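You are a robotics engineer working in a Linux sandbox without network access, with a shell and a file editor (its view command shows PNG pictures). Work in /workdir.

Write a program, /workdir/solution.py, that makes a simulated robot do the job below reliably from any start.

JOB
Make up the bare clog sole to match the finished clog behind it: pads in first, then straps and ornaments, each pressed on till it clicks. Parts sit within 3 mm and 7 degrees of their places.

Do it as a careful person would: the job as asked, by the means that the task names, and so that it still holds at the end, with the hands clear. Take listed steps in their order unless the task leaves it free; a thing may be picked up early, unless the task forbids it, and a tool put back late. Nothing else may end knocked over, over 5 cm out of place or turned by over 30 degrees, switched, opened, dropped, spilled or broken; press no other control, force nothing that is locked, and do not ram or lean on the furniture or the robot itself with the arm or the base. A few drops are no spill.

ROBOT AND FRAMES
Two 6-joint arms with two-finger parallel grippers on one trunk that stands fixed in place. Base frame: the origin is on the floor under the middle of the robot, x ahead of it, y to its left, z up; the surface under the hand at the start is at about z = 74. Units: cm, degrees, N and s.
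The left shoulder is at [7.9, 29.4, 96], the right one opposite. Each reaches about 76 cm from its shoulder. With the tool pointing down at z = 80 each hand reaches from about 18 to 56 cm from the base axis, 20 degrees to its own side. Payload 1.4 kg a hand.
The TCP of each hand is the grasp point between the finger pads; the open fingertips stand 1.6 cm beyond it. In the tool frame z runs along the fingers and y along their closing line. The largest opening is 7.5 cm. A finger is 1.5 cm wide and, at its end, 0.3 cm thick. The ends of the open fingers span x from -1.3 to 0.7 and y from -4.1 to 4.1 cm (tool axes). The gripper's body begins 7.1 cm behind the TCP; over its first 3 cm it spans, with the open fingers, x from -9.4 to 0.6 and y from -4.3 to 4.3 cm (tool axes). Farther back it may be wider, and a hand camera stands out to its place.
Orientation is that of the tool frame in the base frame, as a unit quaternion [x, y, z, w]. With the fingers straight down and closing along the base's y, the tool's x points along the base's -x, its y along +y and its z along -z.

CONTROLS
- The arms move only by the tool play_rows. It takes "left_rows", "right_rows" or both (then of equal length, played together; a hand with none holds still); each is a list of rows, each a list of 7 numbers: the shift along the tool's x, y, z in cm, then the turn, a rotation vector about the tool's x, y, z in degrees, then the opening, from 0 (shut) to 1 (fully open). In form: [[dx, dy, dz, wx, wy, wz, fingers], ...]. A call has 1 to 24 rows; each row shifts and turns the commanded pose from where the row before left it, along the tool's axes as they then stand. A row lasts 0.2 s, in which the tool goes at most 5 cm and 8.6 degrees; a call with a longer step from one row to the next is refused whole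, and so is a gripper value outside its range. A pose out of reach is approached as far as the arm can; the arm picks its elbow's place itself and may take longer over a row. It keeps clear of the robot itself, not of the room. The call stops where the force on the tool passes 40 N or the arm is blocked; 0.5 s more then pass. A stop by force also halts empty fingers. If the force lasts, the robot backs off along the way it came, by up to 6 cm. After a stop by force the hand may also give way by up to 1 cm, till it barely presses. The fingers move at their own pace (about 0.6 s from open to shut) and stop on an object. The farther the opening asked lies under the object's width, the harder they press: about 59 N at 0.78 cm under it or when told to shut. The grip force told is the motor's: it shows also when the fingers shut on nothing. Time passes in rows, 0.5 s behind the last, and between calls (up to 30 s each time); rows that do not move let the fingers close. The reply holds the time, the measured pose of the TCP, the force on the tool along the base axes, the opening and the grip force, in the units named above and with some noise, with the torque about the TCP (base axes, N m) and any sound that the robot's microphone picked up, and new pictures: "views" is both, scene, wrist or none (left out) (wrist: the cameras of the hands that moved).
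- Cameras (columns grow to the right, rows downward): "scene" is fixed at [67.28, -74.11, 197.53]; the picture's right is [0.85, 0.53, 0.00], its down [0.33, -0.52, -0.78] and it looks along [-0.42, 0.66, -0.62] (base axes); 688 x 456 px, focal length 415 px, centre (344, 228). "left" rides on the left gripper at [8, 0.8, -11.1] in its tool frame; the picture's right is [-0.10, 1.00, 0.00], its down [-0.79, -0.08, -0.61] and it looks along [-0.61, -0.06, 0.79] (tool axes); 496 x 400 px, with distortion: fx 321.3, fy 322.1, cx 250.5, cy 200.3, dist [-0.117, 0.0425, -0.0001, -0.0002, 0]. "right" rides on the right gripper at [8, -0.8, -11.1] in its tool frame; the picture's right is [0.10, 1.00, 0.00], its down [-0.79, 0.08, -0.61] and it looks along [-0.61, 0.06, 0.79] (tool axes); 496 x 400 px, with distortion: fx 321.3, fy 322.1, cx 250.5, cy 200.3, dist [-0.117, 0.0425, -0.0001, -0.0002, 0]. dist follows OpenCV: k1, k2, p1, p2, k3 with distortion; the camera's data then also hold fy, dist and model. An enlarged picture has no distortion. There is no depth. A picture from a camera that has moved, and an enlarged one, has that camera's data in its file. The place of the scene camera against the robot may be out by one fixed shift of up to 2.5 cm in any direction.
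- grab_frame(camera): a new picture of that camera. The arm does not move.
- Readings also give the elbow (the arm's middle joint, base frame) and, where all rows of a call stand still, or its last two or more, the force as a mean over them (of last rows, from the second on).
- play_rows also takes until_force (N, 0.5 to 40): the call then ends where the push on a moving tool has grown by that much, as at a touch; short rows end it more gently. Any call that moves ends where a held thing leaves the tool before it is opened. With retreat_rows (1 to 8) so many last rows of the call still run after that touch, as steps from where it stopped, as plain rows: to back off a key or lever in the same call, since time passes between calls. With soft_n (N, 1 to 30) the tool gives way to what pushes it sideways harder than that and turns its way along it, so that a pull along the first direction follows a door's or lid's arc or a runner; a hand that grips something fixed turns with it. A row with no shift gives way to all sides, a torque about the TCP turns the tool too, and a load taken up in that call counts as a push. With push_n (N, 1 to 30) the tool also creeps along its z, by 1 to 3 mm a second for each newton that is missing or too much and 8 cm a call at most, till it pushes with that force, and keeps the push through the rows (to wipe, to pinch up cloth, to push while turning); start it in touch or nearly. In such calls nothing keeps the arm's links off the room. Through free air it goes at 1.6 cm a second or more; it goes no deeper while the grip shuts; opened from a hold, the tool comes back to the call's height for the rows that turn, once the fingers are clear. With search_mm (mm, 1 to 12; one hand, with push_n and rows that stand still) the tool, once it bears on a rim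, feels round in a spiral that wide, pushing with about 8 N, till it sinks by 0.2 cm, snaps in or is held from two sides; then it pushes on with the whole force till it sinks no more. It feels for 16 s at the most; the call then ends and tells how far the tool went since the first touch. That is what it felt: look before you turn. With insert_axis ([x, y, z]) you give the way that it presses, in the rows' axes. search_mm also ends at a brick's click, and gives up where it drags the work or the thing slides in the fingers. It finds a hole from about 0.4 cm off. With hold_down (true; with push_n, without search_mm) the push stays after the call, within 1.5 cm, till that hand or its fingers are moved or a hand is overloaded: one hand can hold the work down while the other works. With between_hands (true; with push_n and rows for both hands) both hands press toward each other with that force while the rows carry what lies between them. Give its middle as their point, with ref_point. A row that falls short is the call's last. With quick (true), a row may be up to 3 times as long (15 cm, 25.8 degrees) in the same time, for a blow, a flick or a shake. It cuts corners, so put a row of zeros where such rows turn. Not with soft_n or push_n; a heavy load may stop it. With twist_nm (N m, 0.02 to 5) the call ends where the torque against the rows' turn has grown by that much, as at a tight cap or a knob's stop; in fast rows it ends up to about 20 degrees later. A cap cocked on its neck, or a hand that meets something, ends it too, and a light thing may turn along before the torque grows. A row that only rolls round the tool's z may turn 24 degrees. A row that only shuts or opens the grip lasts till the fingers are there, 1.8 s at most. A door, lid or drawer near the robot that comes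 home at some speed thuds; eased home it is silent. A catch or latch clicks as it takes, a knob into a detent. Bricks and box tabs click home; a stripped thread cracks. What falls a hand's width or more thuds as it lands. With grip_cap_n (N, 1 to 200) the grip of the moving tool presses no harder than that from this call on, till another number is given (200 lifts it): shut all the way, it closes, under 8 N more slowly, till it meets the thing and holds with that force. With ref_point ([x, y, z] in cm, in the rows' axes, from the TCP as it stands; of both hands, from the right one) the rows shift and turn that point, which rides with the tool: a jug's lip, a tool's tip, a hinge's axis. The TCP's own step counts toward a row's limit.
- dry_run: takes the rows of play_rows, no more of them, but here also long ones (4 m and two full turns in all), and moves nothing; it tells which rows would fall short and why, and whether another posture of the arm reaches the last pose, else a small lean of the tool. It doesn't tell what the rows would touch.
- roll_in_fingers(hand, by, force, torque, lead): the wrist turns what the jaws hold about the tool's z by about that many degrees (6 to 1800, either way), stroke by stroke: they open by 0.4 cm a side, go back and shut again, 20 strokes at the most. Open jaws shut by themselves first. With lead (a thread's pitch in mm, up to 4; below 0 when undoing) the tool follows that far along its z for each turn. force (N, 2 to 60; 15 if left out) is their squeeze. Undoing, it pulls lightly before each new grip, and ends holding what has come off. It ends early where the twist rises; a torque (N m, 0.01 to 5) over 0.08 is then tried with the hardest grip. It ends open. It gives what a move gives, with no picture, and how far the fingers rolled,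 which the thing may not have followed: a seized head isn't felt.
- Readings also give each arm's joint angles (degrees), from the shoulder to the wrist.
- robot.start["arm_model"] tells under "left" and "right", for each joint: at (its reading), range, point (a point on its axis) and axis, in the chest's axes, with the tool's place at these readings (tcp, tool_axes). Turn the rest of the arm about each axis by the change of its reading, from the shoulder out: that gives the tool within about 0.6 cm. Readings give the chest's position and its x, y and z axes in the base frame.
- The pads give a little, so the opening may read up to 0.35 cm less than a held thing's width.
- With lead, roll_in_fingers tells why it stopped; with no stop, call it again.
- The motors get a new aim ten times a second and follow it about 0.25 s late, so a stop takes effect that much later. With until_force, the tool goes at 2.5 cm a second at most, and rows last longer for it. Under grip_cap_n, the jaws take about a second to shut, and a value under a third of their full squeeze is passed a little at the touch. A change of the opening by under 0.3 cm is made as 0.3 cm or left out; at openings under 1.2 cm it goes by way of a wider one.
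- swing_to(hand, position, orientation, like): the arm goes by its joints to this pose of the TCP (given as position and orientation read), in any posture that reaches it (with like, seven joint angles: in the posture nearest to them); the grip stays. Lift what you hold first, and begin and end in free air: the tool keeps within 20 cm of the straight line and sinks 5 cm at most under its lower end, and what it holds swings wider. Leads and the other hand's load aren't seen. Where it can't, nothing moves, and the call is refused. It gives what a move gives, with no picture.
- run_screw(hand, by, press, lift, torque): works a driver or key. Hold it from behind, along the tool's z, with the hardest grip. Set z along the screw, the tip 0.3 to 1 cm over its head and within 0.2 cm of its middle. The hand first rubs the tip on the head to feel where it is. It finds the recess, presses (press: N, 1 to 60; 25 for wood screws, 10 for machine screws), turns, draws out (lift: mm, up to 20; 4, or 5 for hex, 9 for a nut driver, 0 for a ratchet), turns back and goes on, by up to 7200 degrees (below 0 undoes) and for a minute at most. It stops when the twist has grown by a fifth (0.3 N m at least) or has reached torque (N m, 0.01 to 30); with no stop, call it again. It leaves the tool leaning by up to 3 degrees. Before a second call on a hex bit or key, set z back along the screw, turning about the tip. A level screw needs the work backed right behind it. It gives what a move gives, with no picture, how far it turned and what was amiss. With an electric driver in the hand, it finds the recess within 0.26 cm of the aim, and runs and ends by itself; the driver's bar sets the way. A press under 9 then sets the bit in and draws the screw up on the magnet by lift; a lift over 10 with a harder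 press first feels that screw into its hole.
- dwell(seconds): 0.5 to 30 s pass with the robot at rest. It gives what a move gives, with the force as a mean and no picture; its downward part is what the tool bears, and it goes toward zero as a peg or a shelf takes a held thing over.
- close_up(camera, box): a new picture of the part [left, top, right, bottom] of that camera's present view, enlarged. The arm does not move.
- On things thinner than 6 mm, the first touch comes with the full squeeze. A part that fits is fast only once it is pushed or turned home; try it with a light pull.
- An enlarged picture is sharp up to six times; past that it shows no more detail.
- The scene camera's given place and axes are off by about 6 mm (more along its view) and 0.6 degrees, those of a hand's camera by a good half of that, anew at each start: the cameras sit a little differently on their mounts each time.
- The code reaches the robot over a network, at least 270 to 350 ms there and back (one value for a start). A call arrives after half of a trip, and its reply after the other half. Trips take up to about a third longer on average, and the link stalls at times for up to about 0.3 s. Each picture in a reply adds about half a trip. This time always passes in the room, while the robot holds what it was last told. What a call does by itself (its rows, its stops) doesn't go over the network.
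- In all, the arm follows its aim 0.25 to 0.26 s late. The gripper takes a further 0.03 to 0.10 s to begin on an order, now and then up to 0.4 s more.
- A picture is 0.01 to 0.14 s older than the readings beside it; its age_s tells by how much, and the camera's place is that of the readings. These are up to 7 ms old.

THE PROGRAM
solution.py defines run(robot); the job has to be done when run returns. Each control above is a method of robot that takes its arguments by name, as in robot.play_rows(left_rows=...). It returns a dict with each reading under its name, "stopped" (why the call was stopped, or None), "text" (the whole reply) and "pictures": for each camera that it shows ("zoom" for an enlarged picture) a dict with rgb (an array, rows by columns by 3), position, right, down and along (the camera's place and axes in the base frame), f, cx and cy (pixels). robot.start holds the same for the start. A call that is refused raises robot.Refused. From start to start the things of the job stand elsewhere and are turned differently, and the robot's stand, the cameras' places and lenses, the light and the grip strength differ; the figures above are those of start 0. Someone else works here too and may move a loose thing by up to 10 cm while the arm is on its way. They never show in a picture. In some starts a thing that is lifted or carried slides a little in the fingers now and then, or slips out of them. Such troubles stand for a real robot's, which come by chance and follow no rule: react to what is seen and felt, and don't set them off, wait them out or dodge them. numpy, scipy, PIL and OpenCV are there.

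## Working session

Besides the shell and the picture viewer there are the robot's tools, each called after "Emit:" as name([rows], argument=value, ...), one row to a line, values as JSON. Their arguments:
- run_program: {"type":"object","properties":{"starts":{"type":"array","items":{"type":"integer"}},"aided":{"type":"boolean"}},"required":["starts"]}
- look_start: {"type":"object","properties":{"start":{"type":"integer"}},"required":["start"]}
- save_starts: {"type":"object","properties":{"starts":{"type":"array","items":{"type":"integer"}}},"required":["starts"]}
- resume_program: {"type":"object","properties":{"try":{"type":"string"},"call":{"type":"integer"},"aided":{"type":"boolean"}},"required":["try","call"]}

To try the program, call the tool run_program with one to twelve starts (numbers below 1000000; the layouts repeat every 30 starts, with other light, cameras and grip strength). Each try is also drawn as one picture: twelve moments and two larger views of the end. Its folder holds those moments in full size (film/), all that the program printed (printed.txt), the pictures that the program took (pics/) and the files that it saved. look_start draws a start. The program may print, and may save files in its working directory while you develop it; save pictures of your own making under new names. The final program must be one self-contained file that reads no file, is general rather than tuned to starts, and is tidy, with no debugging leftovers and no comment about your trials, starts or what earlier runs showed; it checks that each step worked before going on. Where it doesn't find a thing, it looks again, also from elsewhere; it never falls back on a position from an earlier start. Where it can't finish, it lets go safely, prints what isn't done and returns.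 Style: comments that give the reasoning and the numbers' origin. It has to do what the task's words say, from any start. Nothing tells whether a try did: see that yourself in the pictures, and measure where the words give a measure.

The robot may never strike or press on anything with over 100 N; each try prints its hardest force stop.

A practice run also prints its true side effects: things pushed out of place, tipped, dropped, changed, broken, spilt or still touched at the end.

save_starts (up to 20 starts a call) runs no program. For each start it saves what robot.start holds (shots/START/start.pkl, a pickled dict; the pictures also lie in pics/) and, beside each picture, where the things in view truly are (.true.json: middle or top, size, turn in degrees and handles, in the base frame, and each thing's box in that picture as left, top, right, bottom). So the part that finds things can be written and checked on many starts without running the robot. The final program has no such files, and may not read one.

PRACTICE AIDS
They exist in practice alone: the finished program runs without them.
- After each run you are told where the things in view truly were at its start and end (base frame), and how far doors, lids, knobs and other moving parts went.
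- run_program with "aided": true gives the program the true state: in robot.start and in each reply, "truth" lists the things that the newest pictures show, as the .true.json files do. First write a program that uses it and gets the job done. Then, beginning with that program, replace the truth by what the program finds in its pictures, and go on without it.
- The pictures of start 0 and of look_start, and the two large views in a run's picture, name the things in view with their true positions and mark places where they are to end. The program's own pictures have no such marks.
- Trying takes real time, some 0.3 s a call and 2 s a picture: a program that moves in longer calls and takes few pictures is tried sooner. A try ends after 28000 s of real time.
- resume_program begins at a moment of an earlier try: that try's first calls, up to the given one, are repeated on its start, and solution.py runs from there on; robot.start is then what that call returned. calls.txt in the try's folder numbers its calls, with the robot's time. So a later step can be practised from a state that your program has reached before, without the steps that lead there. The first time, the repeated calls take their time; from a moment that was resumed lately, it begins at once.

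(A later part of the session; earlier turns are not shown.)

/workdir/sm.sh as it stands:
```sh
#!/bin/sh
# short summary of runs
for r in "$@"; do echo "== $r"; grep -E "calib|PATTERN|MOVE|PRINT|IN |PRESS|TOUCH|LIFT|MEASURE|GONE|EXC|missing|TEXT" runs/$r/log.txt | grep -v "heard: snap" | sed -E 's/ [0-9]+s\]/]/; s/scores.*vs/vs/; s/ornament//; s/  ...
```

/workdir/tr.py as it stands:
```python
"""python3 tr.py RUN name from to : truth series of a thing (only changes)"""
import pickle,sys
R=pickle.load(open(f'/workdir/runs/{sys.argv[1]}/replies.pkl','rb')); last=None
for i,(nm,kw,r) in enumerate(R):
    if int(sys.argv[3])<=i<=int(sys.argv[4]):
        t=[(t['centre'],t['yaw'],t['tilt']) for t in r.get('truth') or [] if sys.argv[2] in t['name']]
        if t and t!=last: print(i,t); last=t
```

```bash
cd /workdir && cp -r src src_034 && for r in 43 97 49; do ./sm.sh 034_start$r | sed -n '1p;/MOVE long/,/MOVE round/p' | cut -c1-125; python3 tr.py 034_start$r "long clog" 100 2000 | tail -1; done; for r in 111 55; do ./sm.sh 034_start$r | grep -B3 -A2 "stopped in" | cut -c1-140; done
```

```text
== 034_start43
[60] MOVE long pad [ 51.07 -17.68] lean 0 right tilt 0 width 4.0 carry to [ 44. -20.] lean 0
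[100] MOVE long pad [ 44.01 -20.07] lean 0 left tilt 35 width 6.2 home
[171] PRESS [4, 9, 0] no click 
[190] IN long pad True steps 53
[206] MEASURE long pad [ 0.04 0.11 0.18 -0.34 0.66 0.58] score 1.00 vs truth [ 0.01 0.03 -0.16] yaw -92.8/-93.0 tilt 0
[210] TOUCH left tilt 23 q [ 30.87 61.45 52.34 42.48 90.09 -85.05]
[227] TEXT stopped in row 2 (left hand): the arm was blocked (hand on something outside); the commanded pose is now the measu
[227] PRESS [5, 7, 10, 13, 1] no click STOPPED
[235] MEASURE long pad [ 0.04 0.1 0.14 -1.27 0.08 0.61] score 0.99 vs truth [ 0. 0.06 -0.13] yaw -92.8/-93.0 tilt 1
[239] TOUCH left tilt 23 q [ 31.46 60.69 54.57 42.09 89.71 -85.12]
[254] PRESS [8, 12, 12, 15, 18, 22, 2] no click 
[262] MEASURE long pad [ 0.05 0.12 0.04 1.36 -0.44 0.54] score 0.99 vs truth [-0. 0.07 -0.04] yaw -92.8/-93.0 tilt 2
[262] MOVE round pad [65.64 -9.91] lean 0 right tilt 39 width 5.0 carry to [40. 0.] lean 0
951 [([59.4, 2.5, 77.3], -94.0, 2)]
== 034_start97
[64] MOVE long pad [41.07 -4.76] lean 1 left tilt 23 width 6.2 home
[70] PRINT The long pad: it was not where it had been seen.
[73] MOVE long pad [41.63 1.55] lean 1 left tilt 24 width 6.2 home
[123] IN long pad True steps 19
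[134] MEASURE long pad [ 0.01 -0.13 0.4 -2.18 0.91 0.99] score 0.98 vs truth [ 0.37 0.25 -0.28] yaw -112.1/-112.0 tilt 2
[138] TOUCH left tilt 16 q [ 34.05 56.37 58.47 44.38 91.68 -83.23]
[157] PRESS [5, 6, 8, 11, 14, 18, 1] no click 
[165] MEASURE long pad [ 0.02 -0.1 0.02 1.02 -0.07 0.98] score 0.93 vs truth [0.38 0.28 0.04] yaw -112.1/-112.0 tilt 2
[165] MOVE round pad [ 59.23 -18.06] lean 1 right tilt 22 width 4.2 carry to [40. -4.] lean 0
363 [([55.7, 1.8, 77.3], -111.0, 2)]
== 034_start49
[63] MOVE long pad [65.78 2.68] lean 1 left tilt 39 width 0 drag to [63.7 14.5] lean 1
[69] TOUCH left tilt 38 q [19.46 68.79 53.94 22.98 86.69 86.12]
[92] MOVE long pad [64.95 12. ] lean 1 left tilt 40 width 6.2 home
[119] PRINT The long pad: the fingers didn't shut on it as they should.
[125] MOVE long pad [61.56 14.77] lean 0 left tilt 30 width 6.2 home
[170] IN long pad True steps 11
[173] TEXT stopped in row 2 (left hand): the held thing left the tool; the commanded pose is now the measured one
[173] PRINT The long pad: it slipped out of the fingers.
[185] MEASURE long pad [ 0.03 -0.04 0.16 0.85 3.75 4.77] score 0.99 vs truth [ 0.4 -0.46 -0.03] yaw -85.1/99.0 tilt 3
[189] TOUCH left tilt 16 q [22.01 59.34 55.66 53.2 88.04 84.02]
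[204] PRESS [7, 8, 11, 14, 18, 20, 23, 0] no click 
[212] MEASURE long pad [ 0.05 -0.05 0.01 -0.27 0.81 4.38] score 0.91 vs truth [ 0.34 -0.44 0.13] yaw -85.1/99.0 tilt 0
[212] MOVE round pad [51.68 -9.84] lean 0 right tilt 8 width 4.2 carry to [36. -4.] lean 0
546 [([54.5, 2.7, 77.2], 99.0, 0)]
[157] IN long pad True steps 10
[170] MEASURE long pad [-0.01 -0.1 0.3 0.45 -0.14 -0.5 ] score 0.99 vs truth [ 0.58 -0.58 -0.17] yaw -107.1/-107.0 tilt 1
[174] TOUCH left tilt 16 q [ 23.13 62.17 49.33 57.07 93.7 -88.03]
[185] TEXT stopped in row 2 (left hand): the force on the tool passed its limit at 40 N (the readings are from after the stop); the commande
[185] PRESS [5, 9, 1] no click STOPPED
[193] MEASURE long pad [ 0. -0.03 -0.08 0.83 0.05 -0.12] score 0.91 vs truth [ 0.6 -0.58 0.25] yaw -107.2/-107.0 tilt 0
[112] IN long pad True steps 10
[123] MEASURE long pad [-0.01 -0.13 0.44 -1.35 1.04 1.02] score 0.98 vs truth [ 0.19 -0.09 -0.4 ] yaw -83.5/-83.0 tilt 1
[128] TOUCH left tilt 8 q [17.21 53.46 63.31 52.48 87.92 84.77]
[140] TEXT stopped in row 2 (left hand): the force on the tool passed its limit at 40 N (the readings are from after the stop); the commande
[140] PRESS [8, 9, 10, 2] no click STOPPED
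[148] MEASURE long pad [ 0.01 -0.11 0.06 0.99 1.31 0.82] score 0.84 vs truth [ 0.12 -0.09 0.1 ] yaw -83.6/-84.0 tilt 0
```

```bash
cd /workdir && ls && wc -l src/*.py && cat build.sh
```

```text
__pycache__
ba.pkl
build.sh
cal.pkl
dev.py
devlib.py
dryrows.pkl
e.py
e1.py
ed.py
exp.py
hooks.py
j.pkl
k.pkl
kin.py
lib.py
mont.py
orn.pkl
pics
raw.py
replay.py
runs
shots
sight
sm.sh
solution.py
src
src_021
src_024
src_026
src_028
src_030
src_033
src_034
start0
straps.pkl
t1.py
t10.py
t11.py
t12.py
t13.py
t14.py
t15.py
t16.py
t17.py
t18.py
t19.py
t2.py
t20.py
t21.py
t22.py
t23.py
t24.py
t25.py
t26.py
t27.py
t28.py
t29.py
t3.py
t30.py
t31.py
t32.py
t33.py
t34.py
t35.py
t36.py
t37.py
t38.py
t39.py
t4.py
t40.py
t41.py
t42.py
t43.py
t44.py
t45.py
t46.py
t47.py
t48.py
t49.py
t5.py
t50.py
t51.py
t52.py
t53.py
t54.py
t55.py
t56.py
t57.py
t58.py
t59.py
t6.py
t60.py
t61.py
t62.py
t63.py
t64.py
t65.py
t66.py
t67.py
t68.py
t69.py
t7.py
t70.py
t71.py
t72.py
t73.py
t74.py
t75.py
t76.py
t77.py
t78.py
t8.py
t9.py
tab.py
tp.py
tp2.py
tp3.py
tp4.py
tr.py
u.py
v
x1.py
x10.py
x11.py
x12.py
x2.py
x3.py
x4.py
x5.py
x6.py
   118 src/a_base.py
   257 src/b_vision.py
   205 src/c_models.py
   414 src/d_arm.py
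   117 src/e_find.py
   304 src/f_plan.py
   257 src/g_survey.py
   375 src/h_job.py
  2047 total
#!/bin/sh
# ./build.sh -> final program ; ./build.sh dev -> with logging harness
cd /workdir
if [ "$1" = dev ]; then cat src/*.py dev.py hooks.py > solution.py; else cat src/*.py > solution.py; fi
python3 -m py_compile solution.py
```

```bash
cd /workdir && cat src/h_job.py
```

```text
# ----------------------------------------------------------------------------- the job


class Job(Survey):
    """Takes the parts one by one and presses them home."""

    def __init__(self, robot):
        super().__init__(robot)
        self.planner, self.refused = Planner(self.arms, self.bench), robot.Refused

    def way_down(self, arm, tool, opening=None):
        """Angles that lead from above the ceiling to HOVER above a pose of the tool."""
        q = arm.solve(shift(z=HOVER) @ tool, margin=1.0)
        if q is None:
            raise Setback("it is out of reach")
        return self.way_up(arm, q, opening)[::-1]

    def approach(self, arm, tool, opening=None):
        """Go to where the way down to a pose begins, and check from there that all is as it was."""
        top = self.way_down(arm, tool, opening)[0]
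        self.use(arm)
        self.travel(arm, top, opening)
        shot = arm.shoot()
        self.update(shot)
        return shot

    def descend(self, arm, part, place, grasp):
        if self.planner.cost(arm, part, place, grasp, slack=True) == np.inf:
            raise Setback("the way down is no longer free")
        way = self.way_down(arm, place @ grasp.tool)
        self.go(arm, way[1:] or way)
        return arm.shoot()

    def sight(self, part, shot, expected):
        """Refit a loose part. If it has been moved, the plan for it is void."""
        if part.pose is not None:
            others = self.bench.in_front(part, part.pose, shot)
            fit = fit_part(part, shot, part.pose, (0.7, 0.15, 0.5, 6), (14, 10, 6, 4, 3, 2), others)
            if fit.shown < 0.4:      # hidden from here, so the look before has to do
                return
            part.pose = self.confirm(part, shot, fit.place) if fit.merit > 0.2 else None
            if part.pose is None and fit.score > 0.85:      # the hand's shadow may spoil its colour, but not its outline
                part.pose = fit.place
        if part.pose is None:
            part.lose(expected[:3, 3])
            self.scan(shot)
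        if part.pose is None or np.linalg.norm((part.pose - expected)[:3, 3]) > 2:
            raise Setback("it was not where it had been seen")
        # Found afresh, it may have come out turned by a like-looking angle.
        spin = heading(inv(part.pose) @ expected)
        part.pose = level(part.pose) @ turn(z=spin - (0 if part.symmetry == 30 else wrap(spin, part.symmetry)))

    def see_sole(self, shot, spread=(1, 0.3, 0.7, 3), reaches=(20, 14, 10, 6, 4, 3, 2)):
        sole = self.bench.sole
        fit = fit_near(sole, shot, sole.pose, spread, reaches)
        if fit.score < 0.6:
            raise Setback("the sole was not where it had been seen")
        sole.put(fit.place)

    def see_held(self, arm, shot, slide, pivot):
        """Refit the part in the fingers. They fix it across their faces; along those it may slide and turn.

        An ornament is too small to show its distance, so its height stays as it was felt while that fits.
        """
        part, tool = arm.part, inv(arm.mount)
        zoom = self.close_up(shot, part, arm.tool() @ arm.held)
        zoom.part = shot.part = None
        guess, axes = tool @ arm.held, tool @ turn(y=np.degrees(np.arctan2(arm.held[0, 2], arm.held[2, 2])))
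        spread = (slide, 0.05, 0.005 if isinstance(part, Ornament) else slide, 0.5, pivot, 0.7)
        fit = Fit(part, [zoom.sight()], guess, axes, spread, (12, 8, 5, 3, 2))
        if fit.score < 0.75:
            slid = (0.6, 0.1, 0.6, 1, 10, 2)
            starts = [Fit(part, [shot.sight()], guess, axes, slid, (10, 6, 4, 3),
                          tool @ shift(z=1) @ turn(y=angle) @ shift(z=-1) @ arm.held).pose for angle in (0, -7, 7, -16, 16)]
            other = max((Fit(part, [zoom.sight()], guess, axes, slid, (8, 5, 3, 2), start) for start in starts),
                        key=lambda fit: fit.count)
            fit = other if other.count > 1.3 * fit.count else fit
        if fit.score < 0.3:
            raise Setback("it can't be made out in the fingers")
        shot.part = part
        shot.held = arm.held = arm.mount @ fit.pose
        if isinstance(part, Ornament) and np.linalg.norm((fit.pose - guess)[:3, 3]) > max(3 * slide, 0.3):
            raise Setback("it has slid in the fingers, so its height there isn't known")
        return fit

    def feel_height(self, arm, part, grasp):
        """A flat part is held by its top 4 to 6 mm. To get that right, the fingertips touch what it lies on."""
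        arm.glide(shift(z=0.2) @ part.pose @ grasp.tool)
        touched, felt = arm.touch_down(2), Fingers.lowest(arm.tool())[2] - self.bench.in_recess(part) * part.depth / 2
        if not touched or abs(felt - part.pose[2, 3]) > 0.65:
            self.give_up(arm, part, grasp, "the fingers didn't come down beside it")
        part.pose[2, 3] = felt

    def give_up(self, arm, part, grasp, trouble):
        part.lose(arm.tool()[:3, 3])
        self.let_go(arm, grasp.opening)
        raise Setback(trouble)

    def come_over(self, part, move):
        """Come down to just above a loose part, looking at it twice on the way."""
        arm, grasp, planned = move.arm, move.grasp, part.pose
        arm.clicked = False
        self.sight(part, self.approach(arm, planned @ grasp.tool, grasp.opening), planned)
        self.sight(part, self.descend(arm, part, part.pose, grasp), part.pose)

    def touch(self, arm, part, grasp):
        arm.glide(shift(z=0.8) @ part.pose @ grasp.tool)
        arm.clicked = False
        if not arm.touch_down(1.6):
            raise Setback("the fingertips didn't meet it")

    def drag(self, part, move):
        """The fingertips grip a part better than the mat does. A command 0.6 cm too low keeps some 5 N on it."""
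        arm = move.arm
        self.come_over(part, move)
        self.touch(arm, part, move.grasp)
        way = shift(*(move.to - part.pose)[:2, 3], -0.6)
        part.lose(move.to[:3, 3])
        arm.glide(way @ arm.tool(), 0.5, fine=False)
        arm.glide(shift(z=HOVER) @ arm.tool())

    def pick(self, part, move):
        arm, grasp = move.arm, move.grasp
        self.come_over(part, move)
        if isinstance(part, Strap):
            arm.glide(part.pose @ grasp.tool)
        else:
            self.feel_height(arm, part, grasp)
        if not arm.settle_at(part.pose @ grasp.tool):
            self.give_up(arm, part, grasp, "the fingers didn't come to rest beside it")
        arm.set_fingers(0)
        part.handled = True
        # The pads give, so the gap reads up to 0.35 less than the width held.
        if not max(grasp.width - 0.45, 0.15) < arm.gap < grasp.width + 0.25:
            self.give_up(arm, part, grasp, "the fingers didn't shut on it as they should")
        arm.part, arm.held, arm.grip_gap = part, grasp.centred(inv(arm.tool()) @ part.pose), arm.gap
        place, part.pose = part.pose, None
        if self.bench.sole.bears(place):
            self.lift_off(arm, grasp)
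        arm.glide(shift(z=HOVER) @ place @ grasp.tool)
        self.see_held(arm, arm.shoot(), 0.15, 2)

    def lift_off(self, arm, grasp):
        """Lift the held part a little off the sole. If it is wedged, the sole comes along; then it is left in."""
        sole = self.bench.sole
        self.see_sole(arm.shoot())
        arm.glide(shift(z=1.3) @ arm.tool(), 0.3)
        fit = fit_near(sole, arm.shoot(), sole.pose, (0.3, 0.15, 0.4, 1), (8, 6, 4, 3, 2))
        if fit.score < 0.6 or fit.place[2, 3] - sole.pose[2, 3] > 0.35:
            arm.clicked = False
            if arm.touch_down(2):
                self.leave_in_sole(arm, grasp)
            raise Setback("the sole moved when it was lifted off")

    def leave_in_sole(self, arm, grasp):
        part, sole = arm.part, self.bench.sole
        part.seated = True
        sole.put(sole.pose)
        self.let_go(arm, grasp.opening)
        part.done = arm.clicked

    def let_go(self, arm, opening):
        arm.relax()
        arm.part = None
        arm.set_fingers(opening)
        arm.glide(arm.tool() @ shift(z=-BACK_OUT))

    def put_down(self, move):
        arm, part = move.arm, move.arm.part
        grasp = Grasp(inv(arm.held), arm.gap)
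        self.approach(arm, move.to @ grasp.tool)
        if self.bench.clearance(moved_balls(move.to, part_balls(part))) < 1:
            raise Setback("the spot for it is no longer free")
        self.descend(arm, part, move.to, grasp)
        arm.glide(shift(z=0.8) @ move.to @ grasp.tool)
        arm.clicked = False
        arm.touch_down(2)
        part.pose = level(arm.tool() @ arm.held)
        part.pose[2, 3] = level(move.to)[2, 3] if lean(move.to) > 45 else BENCH_Z
        self.let_go(arm, grasp.opening)

    def offset(self, arm, seat):
        """The held part's pose from its seat, as a step."""
        return unstep(inv(self.bench.sole.pose @ seat) @ arm.tool() @ arm.held)

    def feel_in(self, arm, seat):
        """Steer the part over its hole, bearing on the rim with about 3 N; tells whether it sank in."""
        part, sole, touches, resting = arm.part, self.bench.sole, 0, 0
        for i in range(60):
            if i % 5 == 0 and not arm.clicked:
                shot = arm.shoot()
                self.see_held(arm, shot, 0.05, 0.7)
                self.see_sole(shot, (0.15, 0.1, 0.3, 0.5), (6, 4, 3, 2))
            off = self.offset(arm, seat)
            sunk = part.depth - off[2]
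            # Heights are known to 0.15 cm only, so half the depth will do if it stays there. A pad can
            # jam aslant at that depth, so it is worked for longer.
            resting = resting + 1 if sunk > part.caught / 2 else 0
            if sunk > part.caught or resting > (18 if isinstance(part, Pad) else 6) or arm.clicked:
                return True
            touching = arm.load > (0.6 if sunk > -0.2 else 1.2) * TOUCH
            touches += touching
            if touching and touches > 2 and sunk < -0.08 and isinstance(part, Ornament):
                # It bears on the stud, so it hangs lower in the fingers than it seemed to.
                tool, held = arm.tool(), arm.tool() @ arm.held
                arm.held = inv(tool) @ slid_to_height(held, apply(tool, arm.mount[:3, 3]), held[2, 3] + 0.5 * sunk)
            if touching and touches % 10 == 0:      # it may already hang in the chamfer, held by friction
                arm.press(apply(arm.tool(), arm.held[:3, 3]), 6)
                continue
            # If it doesn't find the hole where the pictures put it, it tries in a widening spiral.
            aside = turn(z=35 * touches)[:2, 0] * np.clip(0.012 * (touches - 4), 0, 0.25)
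            if not touching:
                off[2] = off[2] - 0.3 if np.linalg.norm(off[:2] - aside) < 0.2 else part.depth + 0.1
            arm.nudge(sole.pose @ seat @ shift(*aside, off[2]) @ inv(arm.held), 0.6 * (TOUCH - arm.load) * touching)
        return False

    def push_in(self, arm, seat):
        """Find the hole and press. A strap that needs more force can be let go there; an ornament might fall off."""
        part, arm.clicked = arm.part, False
        if not self.feel_in(arm, seat):
            raise Setback("it didn't go into its hole")
        arm.touch_down(part.depth)
        if not isinstance(part, Pad):
            arm.press(apply(arm.tool(), arm.held[:3, 3]), 30)
        if isinstance(part, Ornament) and not arm.clicked:
            raise Setback("it didn't click")

    def seat(self, move):
        arm, part, sole = move.arm, move.arm.part, self.bench.sole

        def above(height):
            return sole.pose @ move.to @ shift(z=part.depth + height)

        shot = self.approach(arm, above(0) @ inv(arm.held))
        self.see_held(arm, shot, 0.1, 1.5)
        self.see_sole(shot)
        self.see_sole(self.descend(arm, part, above(0), Grasp(inv(arm.held), arm.gap)), (0.3, 0.15, 0.4, 1), (10, 6, 4, 3, 2))
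        arm.glide(above(0.4) @ inv(arm.held))
        try:
            self.push_in(arm, move.to)
        except Setback:
            if arm.part:
                self.lift_off(arm, move.grasp)
            raise
        self.leave_in_sole(arm, move.grasp)

    def gauge(self, part):
        """A part's pose in its seat's frame, or None if it isn't near. One picture can't tell its height from its place."""
        sole, sights = self.bench.sole, []
        part.seated = True
        sole.put(sole.pose)
        for yaw in (50, -50):
            shot = self.look_at(apply(part.pose, (0, 0, part.height)), 23, yaw)
            if shot:
                self.see_sole(shot)
                zoom = shot.arm.zoom(shot, apply(part.pose, (0, 0, part.height)), 14)
                seat = fit_near(sole, zoom, sole.pose, (0.2, 0.1, 0.3, 0.5), (6, 4, 3, 2)).pose @ part.seat
                sights.append(zoom.sight(seat, self.bench.in_front(part, part.pose, shot)))
        reaches = (10, 7, 5, 3, 2) if isinstance(part, Ornament) else (22, 16, 12, 8, 5, 3, 2)
        fit = Fit(part, sights, np.eye(4), np.eye(4), (0.5, 0.5, 0.5, 8, 8, 5), reaches)
        return fit.pose if fit.score > 0.7 else None

    def press_home(self, part):
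        """Press a part that sits in its hole with the shut fingertips; tells whether it is then home.

        A pad always needs this, as the fingers that hold it come to rest on the sole. Where no click
        comes, the cameras tell whether the part is down. If it leans, its high side is pressed.
        """
        top = part.rim[0][0, 2]
        for presses in range(4):
            place = self.gauge(part)
            if place is None or np.linalg.norm(place[:2, 3]) > 0.35 or abs(heading(place)) > 6:
                break
            high = max(apply(place, part.rim[0]), key=lambda point: point[2])
            if presses and high[2] - top < 0.1 + 0.06 * presses and np.linalg.norm(place[:3, 3]) < 0.25:
                return True
            point = apply(part.pose, (*high[:2] * min(lean(place) / 5, 0.6), top))
            ways = self.planner.for_pressing(self.planner.ways_to_touch(part, point, Planner.TILTS))
            if presses == 3 or not ways:
                break
            _, arm, grasp = ways[0]
            self.see_sole(self.approach(arm, part.pose @ grasp.tool, 0))
            self.see_sole(self.descend(arm, part, part.pose, grasp))
            self.touch(arm, part, grasp)
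            arm.press(Fingers.lowest(arm.tool()), 21 if isinstance(part, Pad) else 33)
            arm.glide(arm.tool() @ shift(z=-BACK_OUT))
            if arm.clicked:
                return True
        seat = part.pose
        part.lose(seat[:3, 3])
        if place is not None:
            part.pose = level(seat @ place)
        return False

    def free_hands(self):
        for arm in self.arms:
            if arm.part:
                self.put_down(self.planner.way_out(arm))
        return True

    def advance(self, part):
        """Make the next move with a part, from how things now are; tells whether it is then home."""
        self.free_hands()
        self.find_parts(part)
        if (part.seated or self.bench.in_recess(part)) and self.press_home(part):
            part.done = True
            return True
        self.find_parts(part)
        move = self.planner.next_move(part)
        try:
            if move.kind == "drag":
                self.drag(part, move)
            else:
                self.pick(part, move)
                (self.seat if move.kind == "seat" else self.put_down)(move)
        except Setback:
            self.planner.failed.append((move.arm, move.arm.tool()))
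            raise
        return part.done

    def persist(self, name, attempt, times):
        """Repeat an attempt till it tells that it is done. A setback may have shifted the sole, so that is found afresh."""
        self.planner.failed, self.vain_searches = [], 0
        for _ in range(times):
            try:
                if self.sole_in_doubt:
                    self.find_sole()
                if attempt():
                    return
            except (Setback, self.refused) as trouble:
                print(f"{name}: {trouble}.")
                self.sole_in_doubt = True
            if self.vain_searches == 4:
                break
        raise Setback(f"{name} is given up")

    def inspect(self):
        """A last look at the ornaments, and with them at their straps. One that isn't there counts as loose again."""
        for ornament in self.bench.ornaments:
            place = self.gauge(ornament)
            if place is None or np.linalg.norm(place[:3, 3]) > 0.6:
                ornament.lose(ornament.pose[:3, 3])
        return True

    def fit_all(self):
        bench = self.bench
        # Low straps go before high ones, and so do their ornaments: then the fingers have most room.
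        for part in bench.pads + bench.straps + sorted(bench.ornaments, key=lambda ornament: ornament.strap.height):
            if not part.done:
                self.persist("The " + part.name, lambda: self.advance(part), 20)

    def make_up_clog(self):
        self.persist("The calibration", self.calibrate, 4)
        self.persist("The pattern", self.read_pattern, 4)
        self.fit_all()
        self.persist("The last look", self.inspect, 3)
        self.fit_all()

    def put_down_all(self):
        self.sole_in_doubt = False
        self.persist("Putting down", self.free_hands, 3)

    def park(self):
        self.use(None)


def run(robot):
    job = Job(robot)
    for stage in (job.make_up_clog, job.put_down_all, job.park):
        try:
            stage()
        except (Setback, robot.Refused) as trouble:
            print(f"{trouble}.")
    left = [part.name for part in job.bench.parts if not part.done]
    print("Not done: " + ", ".join(left) + "." if left else "The clog is made up.")
```

```bash
cd /workdir && cat src/a_base.py src/g_survey.py
```

```text
"""Make up a clog: two pads, three straps, three ornaments, each pressed home on the bare sole.

The fits have 0.5 mm of play while the arms are off by a centimetre, so nothing is placed by
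dead reckoning. Every part and the sole have a small 3-D model that is fitted to the hand camera's
pictures; part and seat are measured in the same picture and the difference is steered to zero.
Units are cm, degrees and newtons. A pose is a 4 x 4 matrix.
"""
import cv2
import numpy as np
from scipy.optimize import least_squares
from scipy.spatial.transform import Rotation


class Setback(Exception):
    """A step didn't work out; the part is looked for afresh and tried again."""


# ----------------------------------------------------------------------------- geometry


def rot(vector):
    """Rotation matrix of a rotation vector in degrees."""
    return cv2.Rodrigues(np.radians(np.asarray(vector, float)))[0]


def rotvec(matrix):
    return Rotation.from_matrix(matrix[:3, :3]).as_rotvec(degrees=True)


def pose(matrix=None, place=(0, 0, 0)):
    out = np.eye(4)
    if matrix is not None:
        out[:3, :3] = matrix[:3, :3]
    out[:3, 3] = place
    return out


def shift(x=0.0, y=0.0, z=0.0):
    return pose(None, (x, y, z))


def turn(x=0.0, y=0.0, z=0.0):
    return pose(rot((x, y, z)))


def step(six):
    """Pose from a shift and a rotation vector, the order of a row of play_rows."""
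    return pose(rot(six[3:]), six[:3])


def unstep(matrix):
    return np.r_[matrix[:3, 3], rotvec(matrix)]


def inv(matrix):
    return pose(matrix[:3, :3].T, -matrix[:3, :3].T @ matrix[:3, 3])


def difference(goal, now):
    """Shift and turn, in the base axes, that take one pose to another."""
    return np.r_[goal[:3, 3] - now[:3, 3], rotvec(goal[:3, :3] @ now[:3, :3].T)]


def apply(matrix, points):
    return np.asarray(points, float) @ matrix[:3, :3].T + matrix[:3, 3]


def unit(vectors):
    return vectors / (np.linalg.norm(vectors, axis=-1, keepdims=True) + 1e-12)


def heading(matrix, axis=0):
    """Direction of one of a pose's axes, seen from above."""
    return np.degrees(np.arctan2(matrix[1, axis], matrix[0, axis]))


def lean(matrix):
    """Angle between a pose's z and the vertical."""
    return np.degrees(np.arccos(np.clip(matrix[2, 2], -1, 1)))


def level(matrix):
    """The pose with the axis that is nearest to the vertical made vertical."""
    up = matrix[:3, np.abs(matrix[2, :3]).argmax()]
    return pose(rot(np.degrees(np.cross(up, (0, 0, np.sign(up[2]))))) @ matrix[:3, :3], matrix[:3, 3])


def slid_to_height(place, eye, z):
    """A thing seen from `eye`, moved along the line of sight to a height: the picture can hardly tell the two apart."""
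    ray = place[:3, 3] - eye
    return shift(*ray * (z - place[2, 3]) / ray[2]) @ place


def wrap(angle, period=360.0):
    return (angle + period / 2) % period - period / 2


def nearest_rotation(matrix):
    u, _, v = np.linalg.svd(matrix)
    return u @ v


def along_line(points, gap):
    """Points about `gap` apart on a polyline, with its direction at each."""
    points = np.asarray(points, float)
    pieces = np.diff(points, axis=0)
    ends = np.r_[0, np.cumsum(np.linalg.norm(pieces, axis=1))]
    count = max(1, round(ends[-1] / gap))
    at = (np.arange(count) + 0.5) * ends[-1] / count
    i = np.searchsorted(ends, at) - 1
    return points[i] + pieces[i] * ((at - ends[i]) / np.diff(ends)[i])[:, None], unit(pieces[i])


def ellipse(a, b, count=48):
    angle = np.linspace(0, 2 * np.pi, count, endpoint=False)
    return np.c_[a * np.cos(angle), b * np.sin(angle)]


# ----------------------------------------------------------------------------- getting about and looking


class Survey:
    """Moves the hands through free air, and finds out with their cameras where everything is."""

    # Spots to look at, each seen with about 15 cm around it: first the middle of the mat, then its margins.
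    SPOTS = [(44, 12), (30, 8), (58, 10), (56, 34), (42, 36), (28, 34), (28, -12), (42, -12), (56, -12),
             (68, -10), (56, -28), (40, -30), (24, -26), (20, 0), (20, 22), (24, 46), (42, 50), (60, 48),
             (70, 36), (68, 22), (66, 2)]

    def __init__(self, robot):
        self.arms = self.left, self.right = Arm(robot, "left"), Arm(robot, "right")
        self.bench = Bench()
        self.busy = list(self.arms)      # the arms that aren't parked
        self.sole_in_doubt, self.vain_searches = True, 0

    def gaps(self, arm, q, opening=None):
        """How far the hand and its load would be from the known things, and above the ceiling."""
        balls = Fingers(max(arm.opening, opening or 0, arm.gap)).balls
        if arm.part:
            balls = np.vstack([balls, moved_balls(arm.held, part_balls(arm.part))])
        balls = moved_balls(arm.tool(q), balls)
        return self.bench.clearance(balls, arm.part), (balls[:, 2] - balls[:, 3]).min() - self.bench.ceiling

    def way_up(self, arm, q, opening=None):
        """Angles that lead from these to above the ceiling.

        Backing out along the fingers keeps their place in the camera's view; where something is in the
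        way of that, the hand goes straight up. Rather than stretch the elbow, it raises the shoulder.
        """
        path = [q]
        while len(path) < 20:
            q = path[-1]
            tool, (gap, over) = arm.tool(q), self.gaps(arm, q, opening)
            if over > 1 and gap > 1.5:
                break
            ways = [arm.solve(goal, q, 1.0) for goal in (tool @ shift(z=-2), shift(z=2) @ tool)]
            ways = [way for way in ways if way is not None and arm.bend(way) > min(arm.bend(q), 30)]
            ways.append(q - (0, 2.5, 0, 0, 0, 0))
            path.append(max(ways, key=lambda way: min(self.gaps(arm, way, opening)[0], 1.5)))
        return path

    def go(self, arm, path, opening=None):
        arm.follow(path, opening)
        if arm.stopped:
            raise Setback("the arm was stopped on its way")

    def travel(self, arm, goal, opening=None):
        """Rise and go to these angles by the joints, with the shoulder raised as far as is needed to clear all."""
        rise = self.way_up(arm, arm.q)
        if len(rise) > 1:
            self.go(arm, rise[1:])
        routes = [(arm.q + up, goal + up) for degrees in (0, 3, 6, 10, 15, 22) for up in [np.array([0, -degrees, 0, 0, 0, 0])]]
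        # Close to the shoulder there is no room to raise it: there the hand goes round, 32 cm out and 22 up.
        routes += [(np.r_[arm.q[0], 10, 90, 80, 90, q6], np.r_[goal[0], 10, 90, 80, 90, goal[5]]) for q6 in (arm.q[5], goal[5])]
        best = (-np.inf, None)
        for route in routes:
            path = []
            for a, b in zip((arm.q, *route), (*route, goal)):
                way = difference(arm.tool(b), arm.tool(a))
                count = int(np.ceil(max(np.linalg.norm(way[:3]) / 3, np.abs(b - a).max() / 6.5)))
                path += [a + (b - a) * (i + 1) / count for i in range(count)]
            room = min(min(np.subtract(self.gaps(arm, q, opening), (1, 0))) - 5 * (not arm.allows(q, 0)) for q in path + [goal])
            best = max(best, (room, path), key=lambda option: option[0])
            if room > 0:
                break
        self.go(arm, best[1] + [goal], opening)

    def use(self, arm):
        """Only one arm is over the work at a time; the other waits beside its shoulder, 22 cm up."""
        for other in self.busy:
            if other is not arm:
                self.travel(other, other.solve(shift(26, 1.37 * other.points[0, 1], BENCH_Z + 23) @ DOWN))
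        self.busy = [arm] if arm else []

    def look(self, arm, point, distance, yaw=0, tilt=0, roll=0):
        """A picture with the point a little above the fingertips, from as near the wished angles as can be."""
        for _, more, lean_more, scale in sorted((abs(a) / 2 + abs(b) + 60 * abs(c - 1), a, b, c) for a in (0, -25, 25)
                                                for b in range(-24, 57, 8) for c in (1, 0.85, 1.2, 1.45)):
            tool = turn(z=arm.bearing(point)) @ turn(y=-tilt - lean_more) @ turn(x=roll) @ turn(z=yaw + more) @ DOWN
            tool = shift(*(point - apply(tool @ arm.mount, scale * distance * unit(np.array([0, -0.3, 1]))))) @ tool
            q = arm.solve(tool)
            if q is not None and tilt + lean_more < 45 and min(self.gaps(arm, q)) > 2:
                self.use(arm)
                self.travel(arm, q, None if arm.part else 0.5)
                shot = arm.shoot()
                self.bench.note_mat(shot)
                return shot
        return None

    def look_at(self, point, distance, yaw=0):
        """As look, with the nearer arm if it can."""
        for arm in sorted(self.arms, key=lambda arm: np.linalg.norm(arm.points[0] - point) - 8 * (arm in self.busy)):
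            shot = self.look(arm, point, distance, yaw)
            if shot:
                return shot
        return None

    def shots(self, spots, z=BENCH_Z):
        """Pictures of these spots. After each search in vain they are taken from another side."""
        distance, yaw = ((32, 0), (27, 45), (27, -45))[self.vain_searches % 3]
        for spot in spots:
            shot = self.look_at(np.array([*spot, z]), distance, yaw)
            if shot:
                yield shot

    def not_found(self, name):
        self.vain_searches += 1
        return Setback(f"{name} is nowhere to be seen")

    def find_sole(self):
        sole = self.bench.sole
        spots = ([] if sole.pose is None else [sole.pose[:2, 3]]) + self.SPOTS
        for shot in self.shots(spots, BENCH_Z + SOLE_HEIGHT):
            fit = search_sole(sole, shot)
            if fit:
                self.sole_in_doubt = False
                return sole.put(fit.place)
        raise self.not_found("the sole")

    def calibrate(self):
        """Show each camera its own fingers and the sole from seven sides."""
        sole, sightings, finger_fits = self.bench.sole, [], []
        for arm in sorted(self.arms, key=lambda arm: arm not in self.busy):
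            for yaw, tilt, roll, distance in ((0, 0, 0, 28), (50, 10, 0, 28), (75, 25, 12, 28), (10, 30, 20, 36),
                                              (-10, 30, -20, 28), (-75, 20, -12, 28), (-45, 0, 0, 34)):
                shot = self.look(arm, sole.pose[:3, 3], distance, yaw, tilt, roll)
                fit = shot and fit_near(sole, shot, sole.pose, (2, 1.5, 3, 4), (24, 16, 10, 6, 4, 3, 2))
                if shot and fit.score < 0.8:
                    fit = search_sole(sole, shot)
                if fit:
                    sightings.append((shot, fit))
                    sole.put(fit.place)
            finger_fits += [(arm, fit) for fit in self.see_fingers(arm)]
        if min(sum(shot.arm is arm for shot, _ in sightings) for arm in self.arms) < 4 or len(finger_fits) < 2:
            raise Setback("too few of the pictures could be made out")
        place, miss = calibrate(self.arms, sightings, finger_fits)
        sole.put(place)
        if miss > 0.6:      # the wrist's sag, which changes with its posture, leaves up to 0.4
            raise Setback("the pictures don't agree")
        return True

    def see_fingers(self, arm):
        """Fits of the fingers' outline. Wide open, their distance apart also tells how far away they are."""
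        arm.set_fingers(FULL_OPENING)
        shot = arm.shoot()
        tool, spread = inv(arm.mount), (0.4, 0.4, 0.4, 0.3, 0.3, 0.3)
        fit = Fit(shot.fingers, [(shot.view, shot.view.blank(), np.eye(4))], tool, tool, spread, (14, 10, 6, 4, 3, 2))
        if fit.score < 0.6:
            return []
        zoom = arm.zoom(shot, arm.tool()[:3, 3], 11)
        return [Fit(zoom.fingers, [(zoom.view, zoom.view.blank(), np.eye(4))], tool, tool, spread, (4, 3, 2), fit.pose)]

    def close_up(self, shot, part, place):
        return shot.arm.zoom(shot, apply(place, part.solid.points.mean(0)), 1.6 * np.ptp(part.solid.points, axis=0).max() + 3)

    def confirm(self, part, shot, place):
        """Refit a likely part in an enlarged picture; gives its pose if it fits well, and better than the other pad."""
        zoom, others = self.close_up(shot, part, place), self.bench.in_front(part, place, shot)
        rivals = [pad for pad in self.bench.pads if isinstance(part, Pad) and pad is not part and not pad.seated]
        fits = [fit_part(kind, zoom, place, (0.5, 0.2, 1, 10), (12, 8, 5, 3, 2), others) for kind in [part] + rivals]
        return fits[0].place if fits[0].merit > 0.45 and fits[0].merit >= max(fit.merit for fit in fits) else None

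    def find_pattern(self, clog):
        """Find the finished clog behind the sole, by way of its red or its blue strap."""
        x, y = self.bench.sole.pose[:2, 3]
        top = BENCH_Z + RISER[2] + SOLE_HEIGHT
        for shot in self.shots([(max(x + 18, 60) + a, y + b) for a in (0, 8, -8) for b in (0, -12, 12)], top):
            guesses = [fit.place @ turn(z=spin) @ inv(strap.seat) for strap in clog.parts[-2:] for spin in (0, 180)
                       for fit in search_part(strap, shot, top - strap.depth)[:1] if lean(fit.place) < 45]
            fits = [fit_near(clog, shot, guess, (1, 0.3, 1, 6), (12, 8, 6, 4, 3, 2)) for guess in guesses]
            fit = max(fits, key=lambda fit: fit.count, default=None)
            if fit and fit.score > 0.45 and fit.count > 50:
                return clog.put(fit.place)
        raise self.not_found("the finished clog")

    def read_pattern(self):
        """Read off which strap of the finished clog carries the flower, and how that is turned."""
        bench = self.bench
        pads, straps, (*_, flower) = make_parts()
        clog, half = Sole(pads + straps), np.array(RISER) / 2
        for part in clog.parts:
            part.seated = True
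        self.find_pattern(clog)
        bench.pattern = [Block(clog.pose, (-half[0], -half[1], -RISER[2] - SOLE_HEIGHT), (half[0], half[1], 0)),
                         Block(clog.pose, (-0.5, -4.5, 0), (10.2, 4.5, 6.4))]
        bench.ceiling = BENCH_Z + CLOG_HEIGHT
        for distance, yaw in ((24, 0), (30, 30), (30, -30), (38, 0)):
            crown = apply(straps[1].pose, (0, 0, straps[1].height + 1))
            shot = self.look_at(crown, distance, yaw)
            if shot:
                clog.put(fit_near(clog, shot, clog.pose, (1, 0.5, 1, 3), (14, 10, 6, 4, 3, 2)).place)
                zoom = shot.arm.zoom(shot, crown, 13)
                fits = [(fit_part(flower, zoom, strap.pose @ shift(z=strap.height) @ turn(z=spin), (0.5, 0.4, 1, 15),
                                  (20, 12, 8, 5, 3, 2)), i) for i, strap in enumerate(straps) for spin in (0, 15, 30, 45)]
                fit, chosen = max(fits, key=lambda pair: pair[0].merit)
                if fit.merit > 0.4 and fit.shown > 0.9:
                    break
        else:
            raise Setback("the finished clog's ornaments can't be made out")
        *brass, flower = bench.ornaments
        for i, strap in enumerate(bench.straps):
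            ornament = flower if i == chosen else brass.pop()
            ornament.strap, ornament.seat = strap, strap.seat @ shift(z=strap.height + 0.06)
        # From this far the turn reads to about 3 degrees, so the nearest round angle is taken.
        flower.seat = flower.seat @ turn(z=round(wrap(heading(inv(clog.pose) @ fit.place), 60), -1))
        return True

    def missing(self):
        held = [arm.part for arm in self.arms]
        bench = self.bench      # the big parts come first, since they carry brass too
        return [part for part in bench.straps + bench.pads + bench.ornaments if part.pose is None and part not in held]

    def scan(self, shot):
        """Look in a picture for the parts whose place isn't known."""
        bench, sole = self.bench, self.bench.sole
        for part in self.missing():
            fits = search_part(part, shot, BENCH_Z, bench.known())[:3]
            if part.handled:
                floor = sole.pose[2, 3] - isinstance(part, Pad) * part.depth / 2
                fits = [fit for fit in search_part(part, shot, floor, bench.known(sole)) if sole.bears(fit.place)][:2] + fits
            for fit in fits:
                part.pose = self.confirm(part, shot, fit.place)
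                if part.pose is not None:
                    break

    def has_gone(self, thing, colour, shot):
        """Whether a picture shows the place of a thing, but hardly any of its colour there or within 8 pixels."""
        seen = inv(shot.camera) @ thing.pose
        points = apply(seen, thing.solid.points)
        if points[:, 2].min() < 6 or shot.view.holds(shot.view.project(points)).mean() < 0.7:
            return False
        drawn = thing.solid.paint(shot.view, seen, shot.view.blank())
        shown = drawn & (1 - shot.hidden(self.bench.in_front(thing, thing.pose, shot)))
        near = cv2.dilate(shown, np.ones((17, 17))) & (likeness(colour, shot.view.rgb) > 0.5)
        return shown.sum() > 0.6 * drawn.sum() and near.sum() < 0.15 * shown.sum()

    def update(self, shot):
        """Someone may have moved things: forget those that a picture shows to be gone, and look for them in it."""
        for part in self.bench.loose():
            if part.pose is not None and self.has_gone(part, part.colour, shot):
                part.lose(part.pose[:3, 3])
        self.scan(shot)

    def find_parts(self, wanted):
        """Look for the missing parts, first where they were last. Only `wanted` has to be found."""
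        spots = [part.last for part in self.missing() if part.last is not None]
        shots = self.shots(spots + self.SPOTS * (wanted.pose is None))
        while self.missing() and (shot := next(shots, None)):
            self.scan(shot)
        for part in self.missing():
            part.last = None
        if wanted.pose is None:
            raise self.not_found("it")
```

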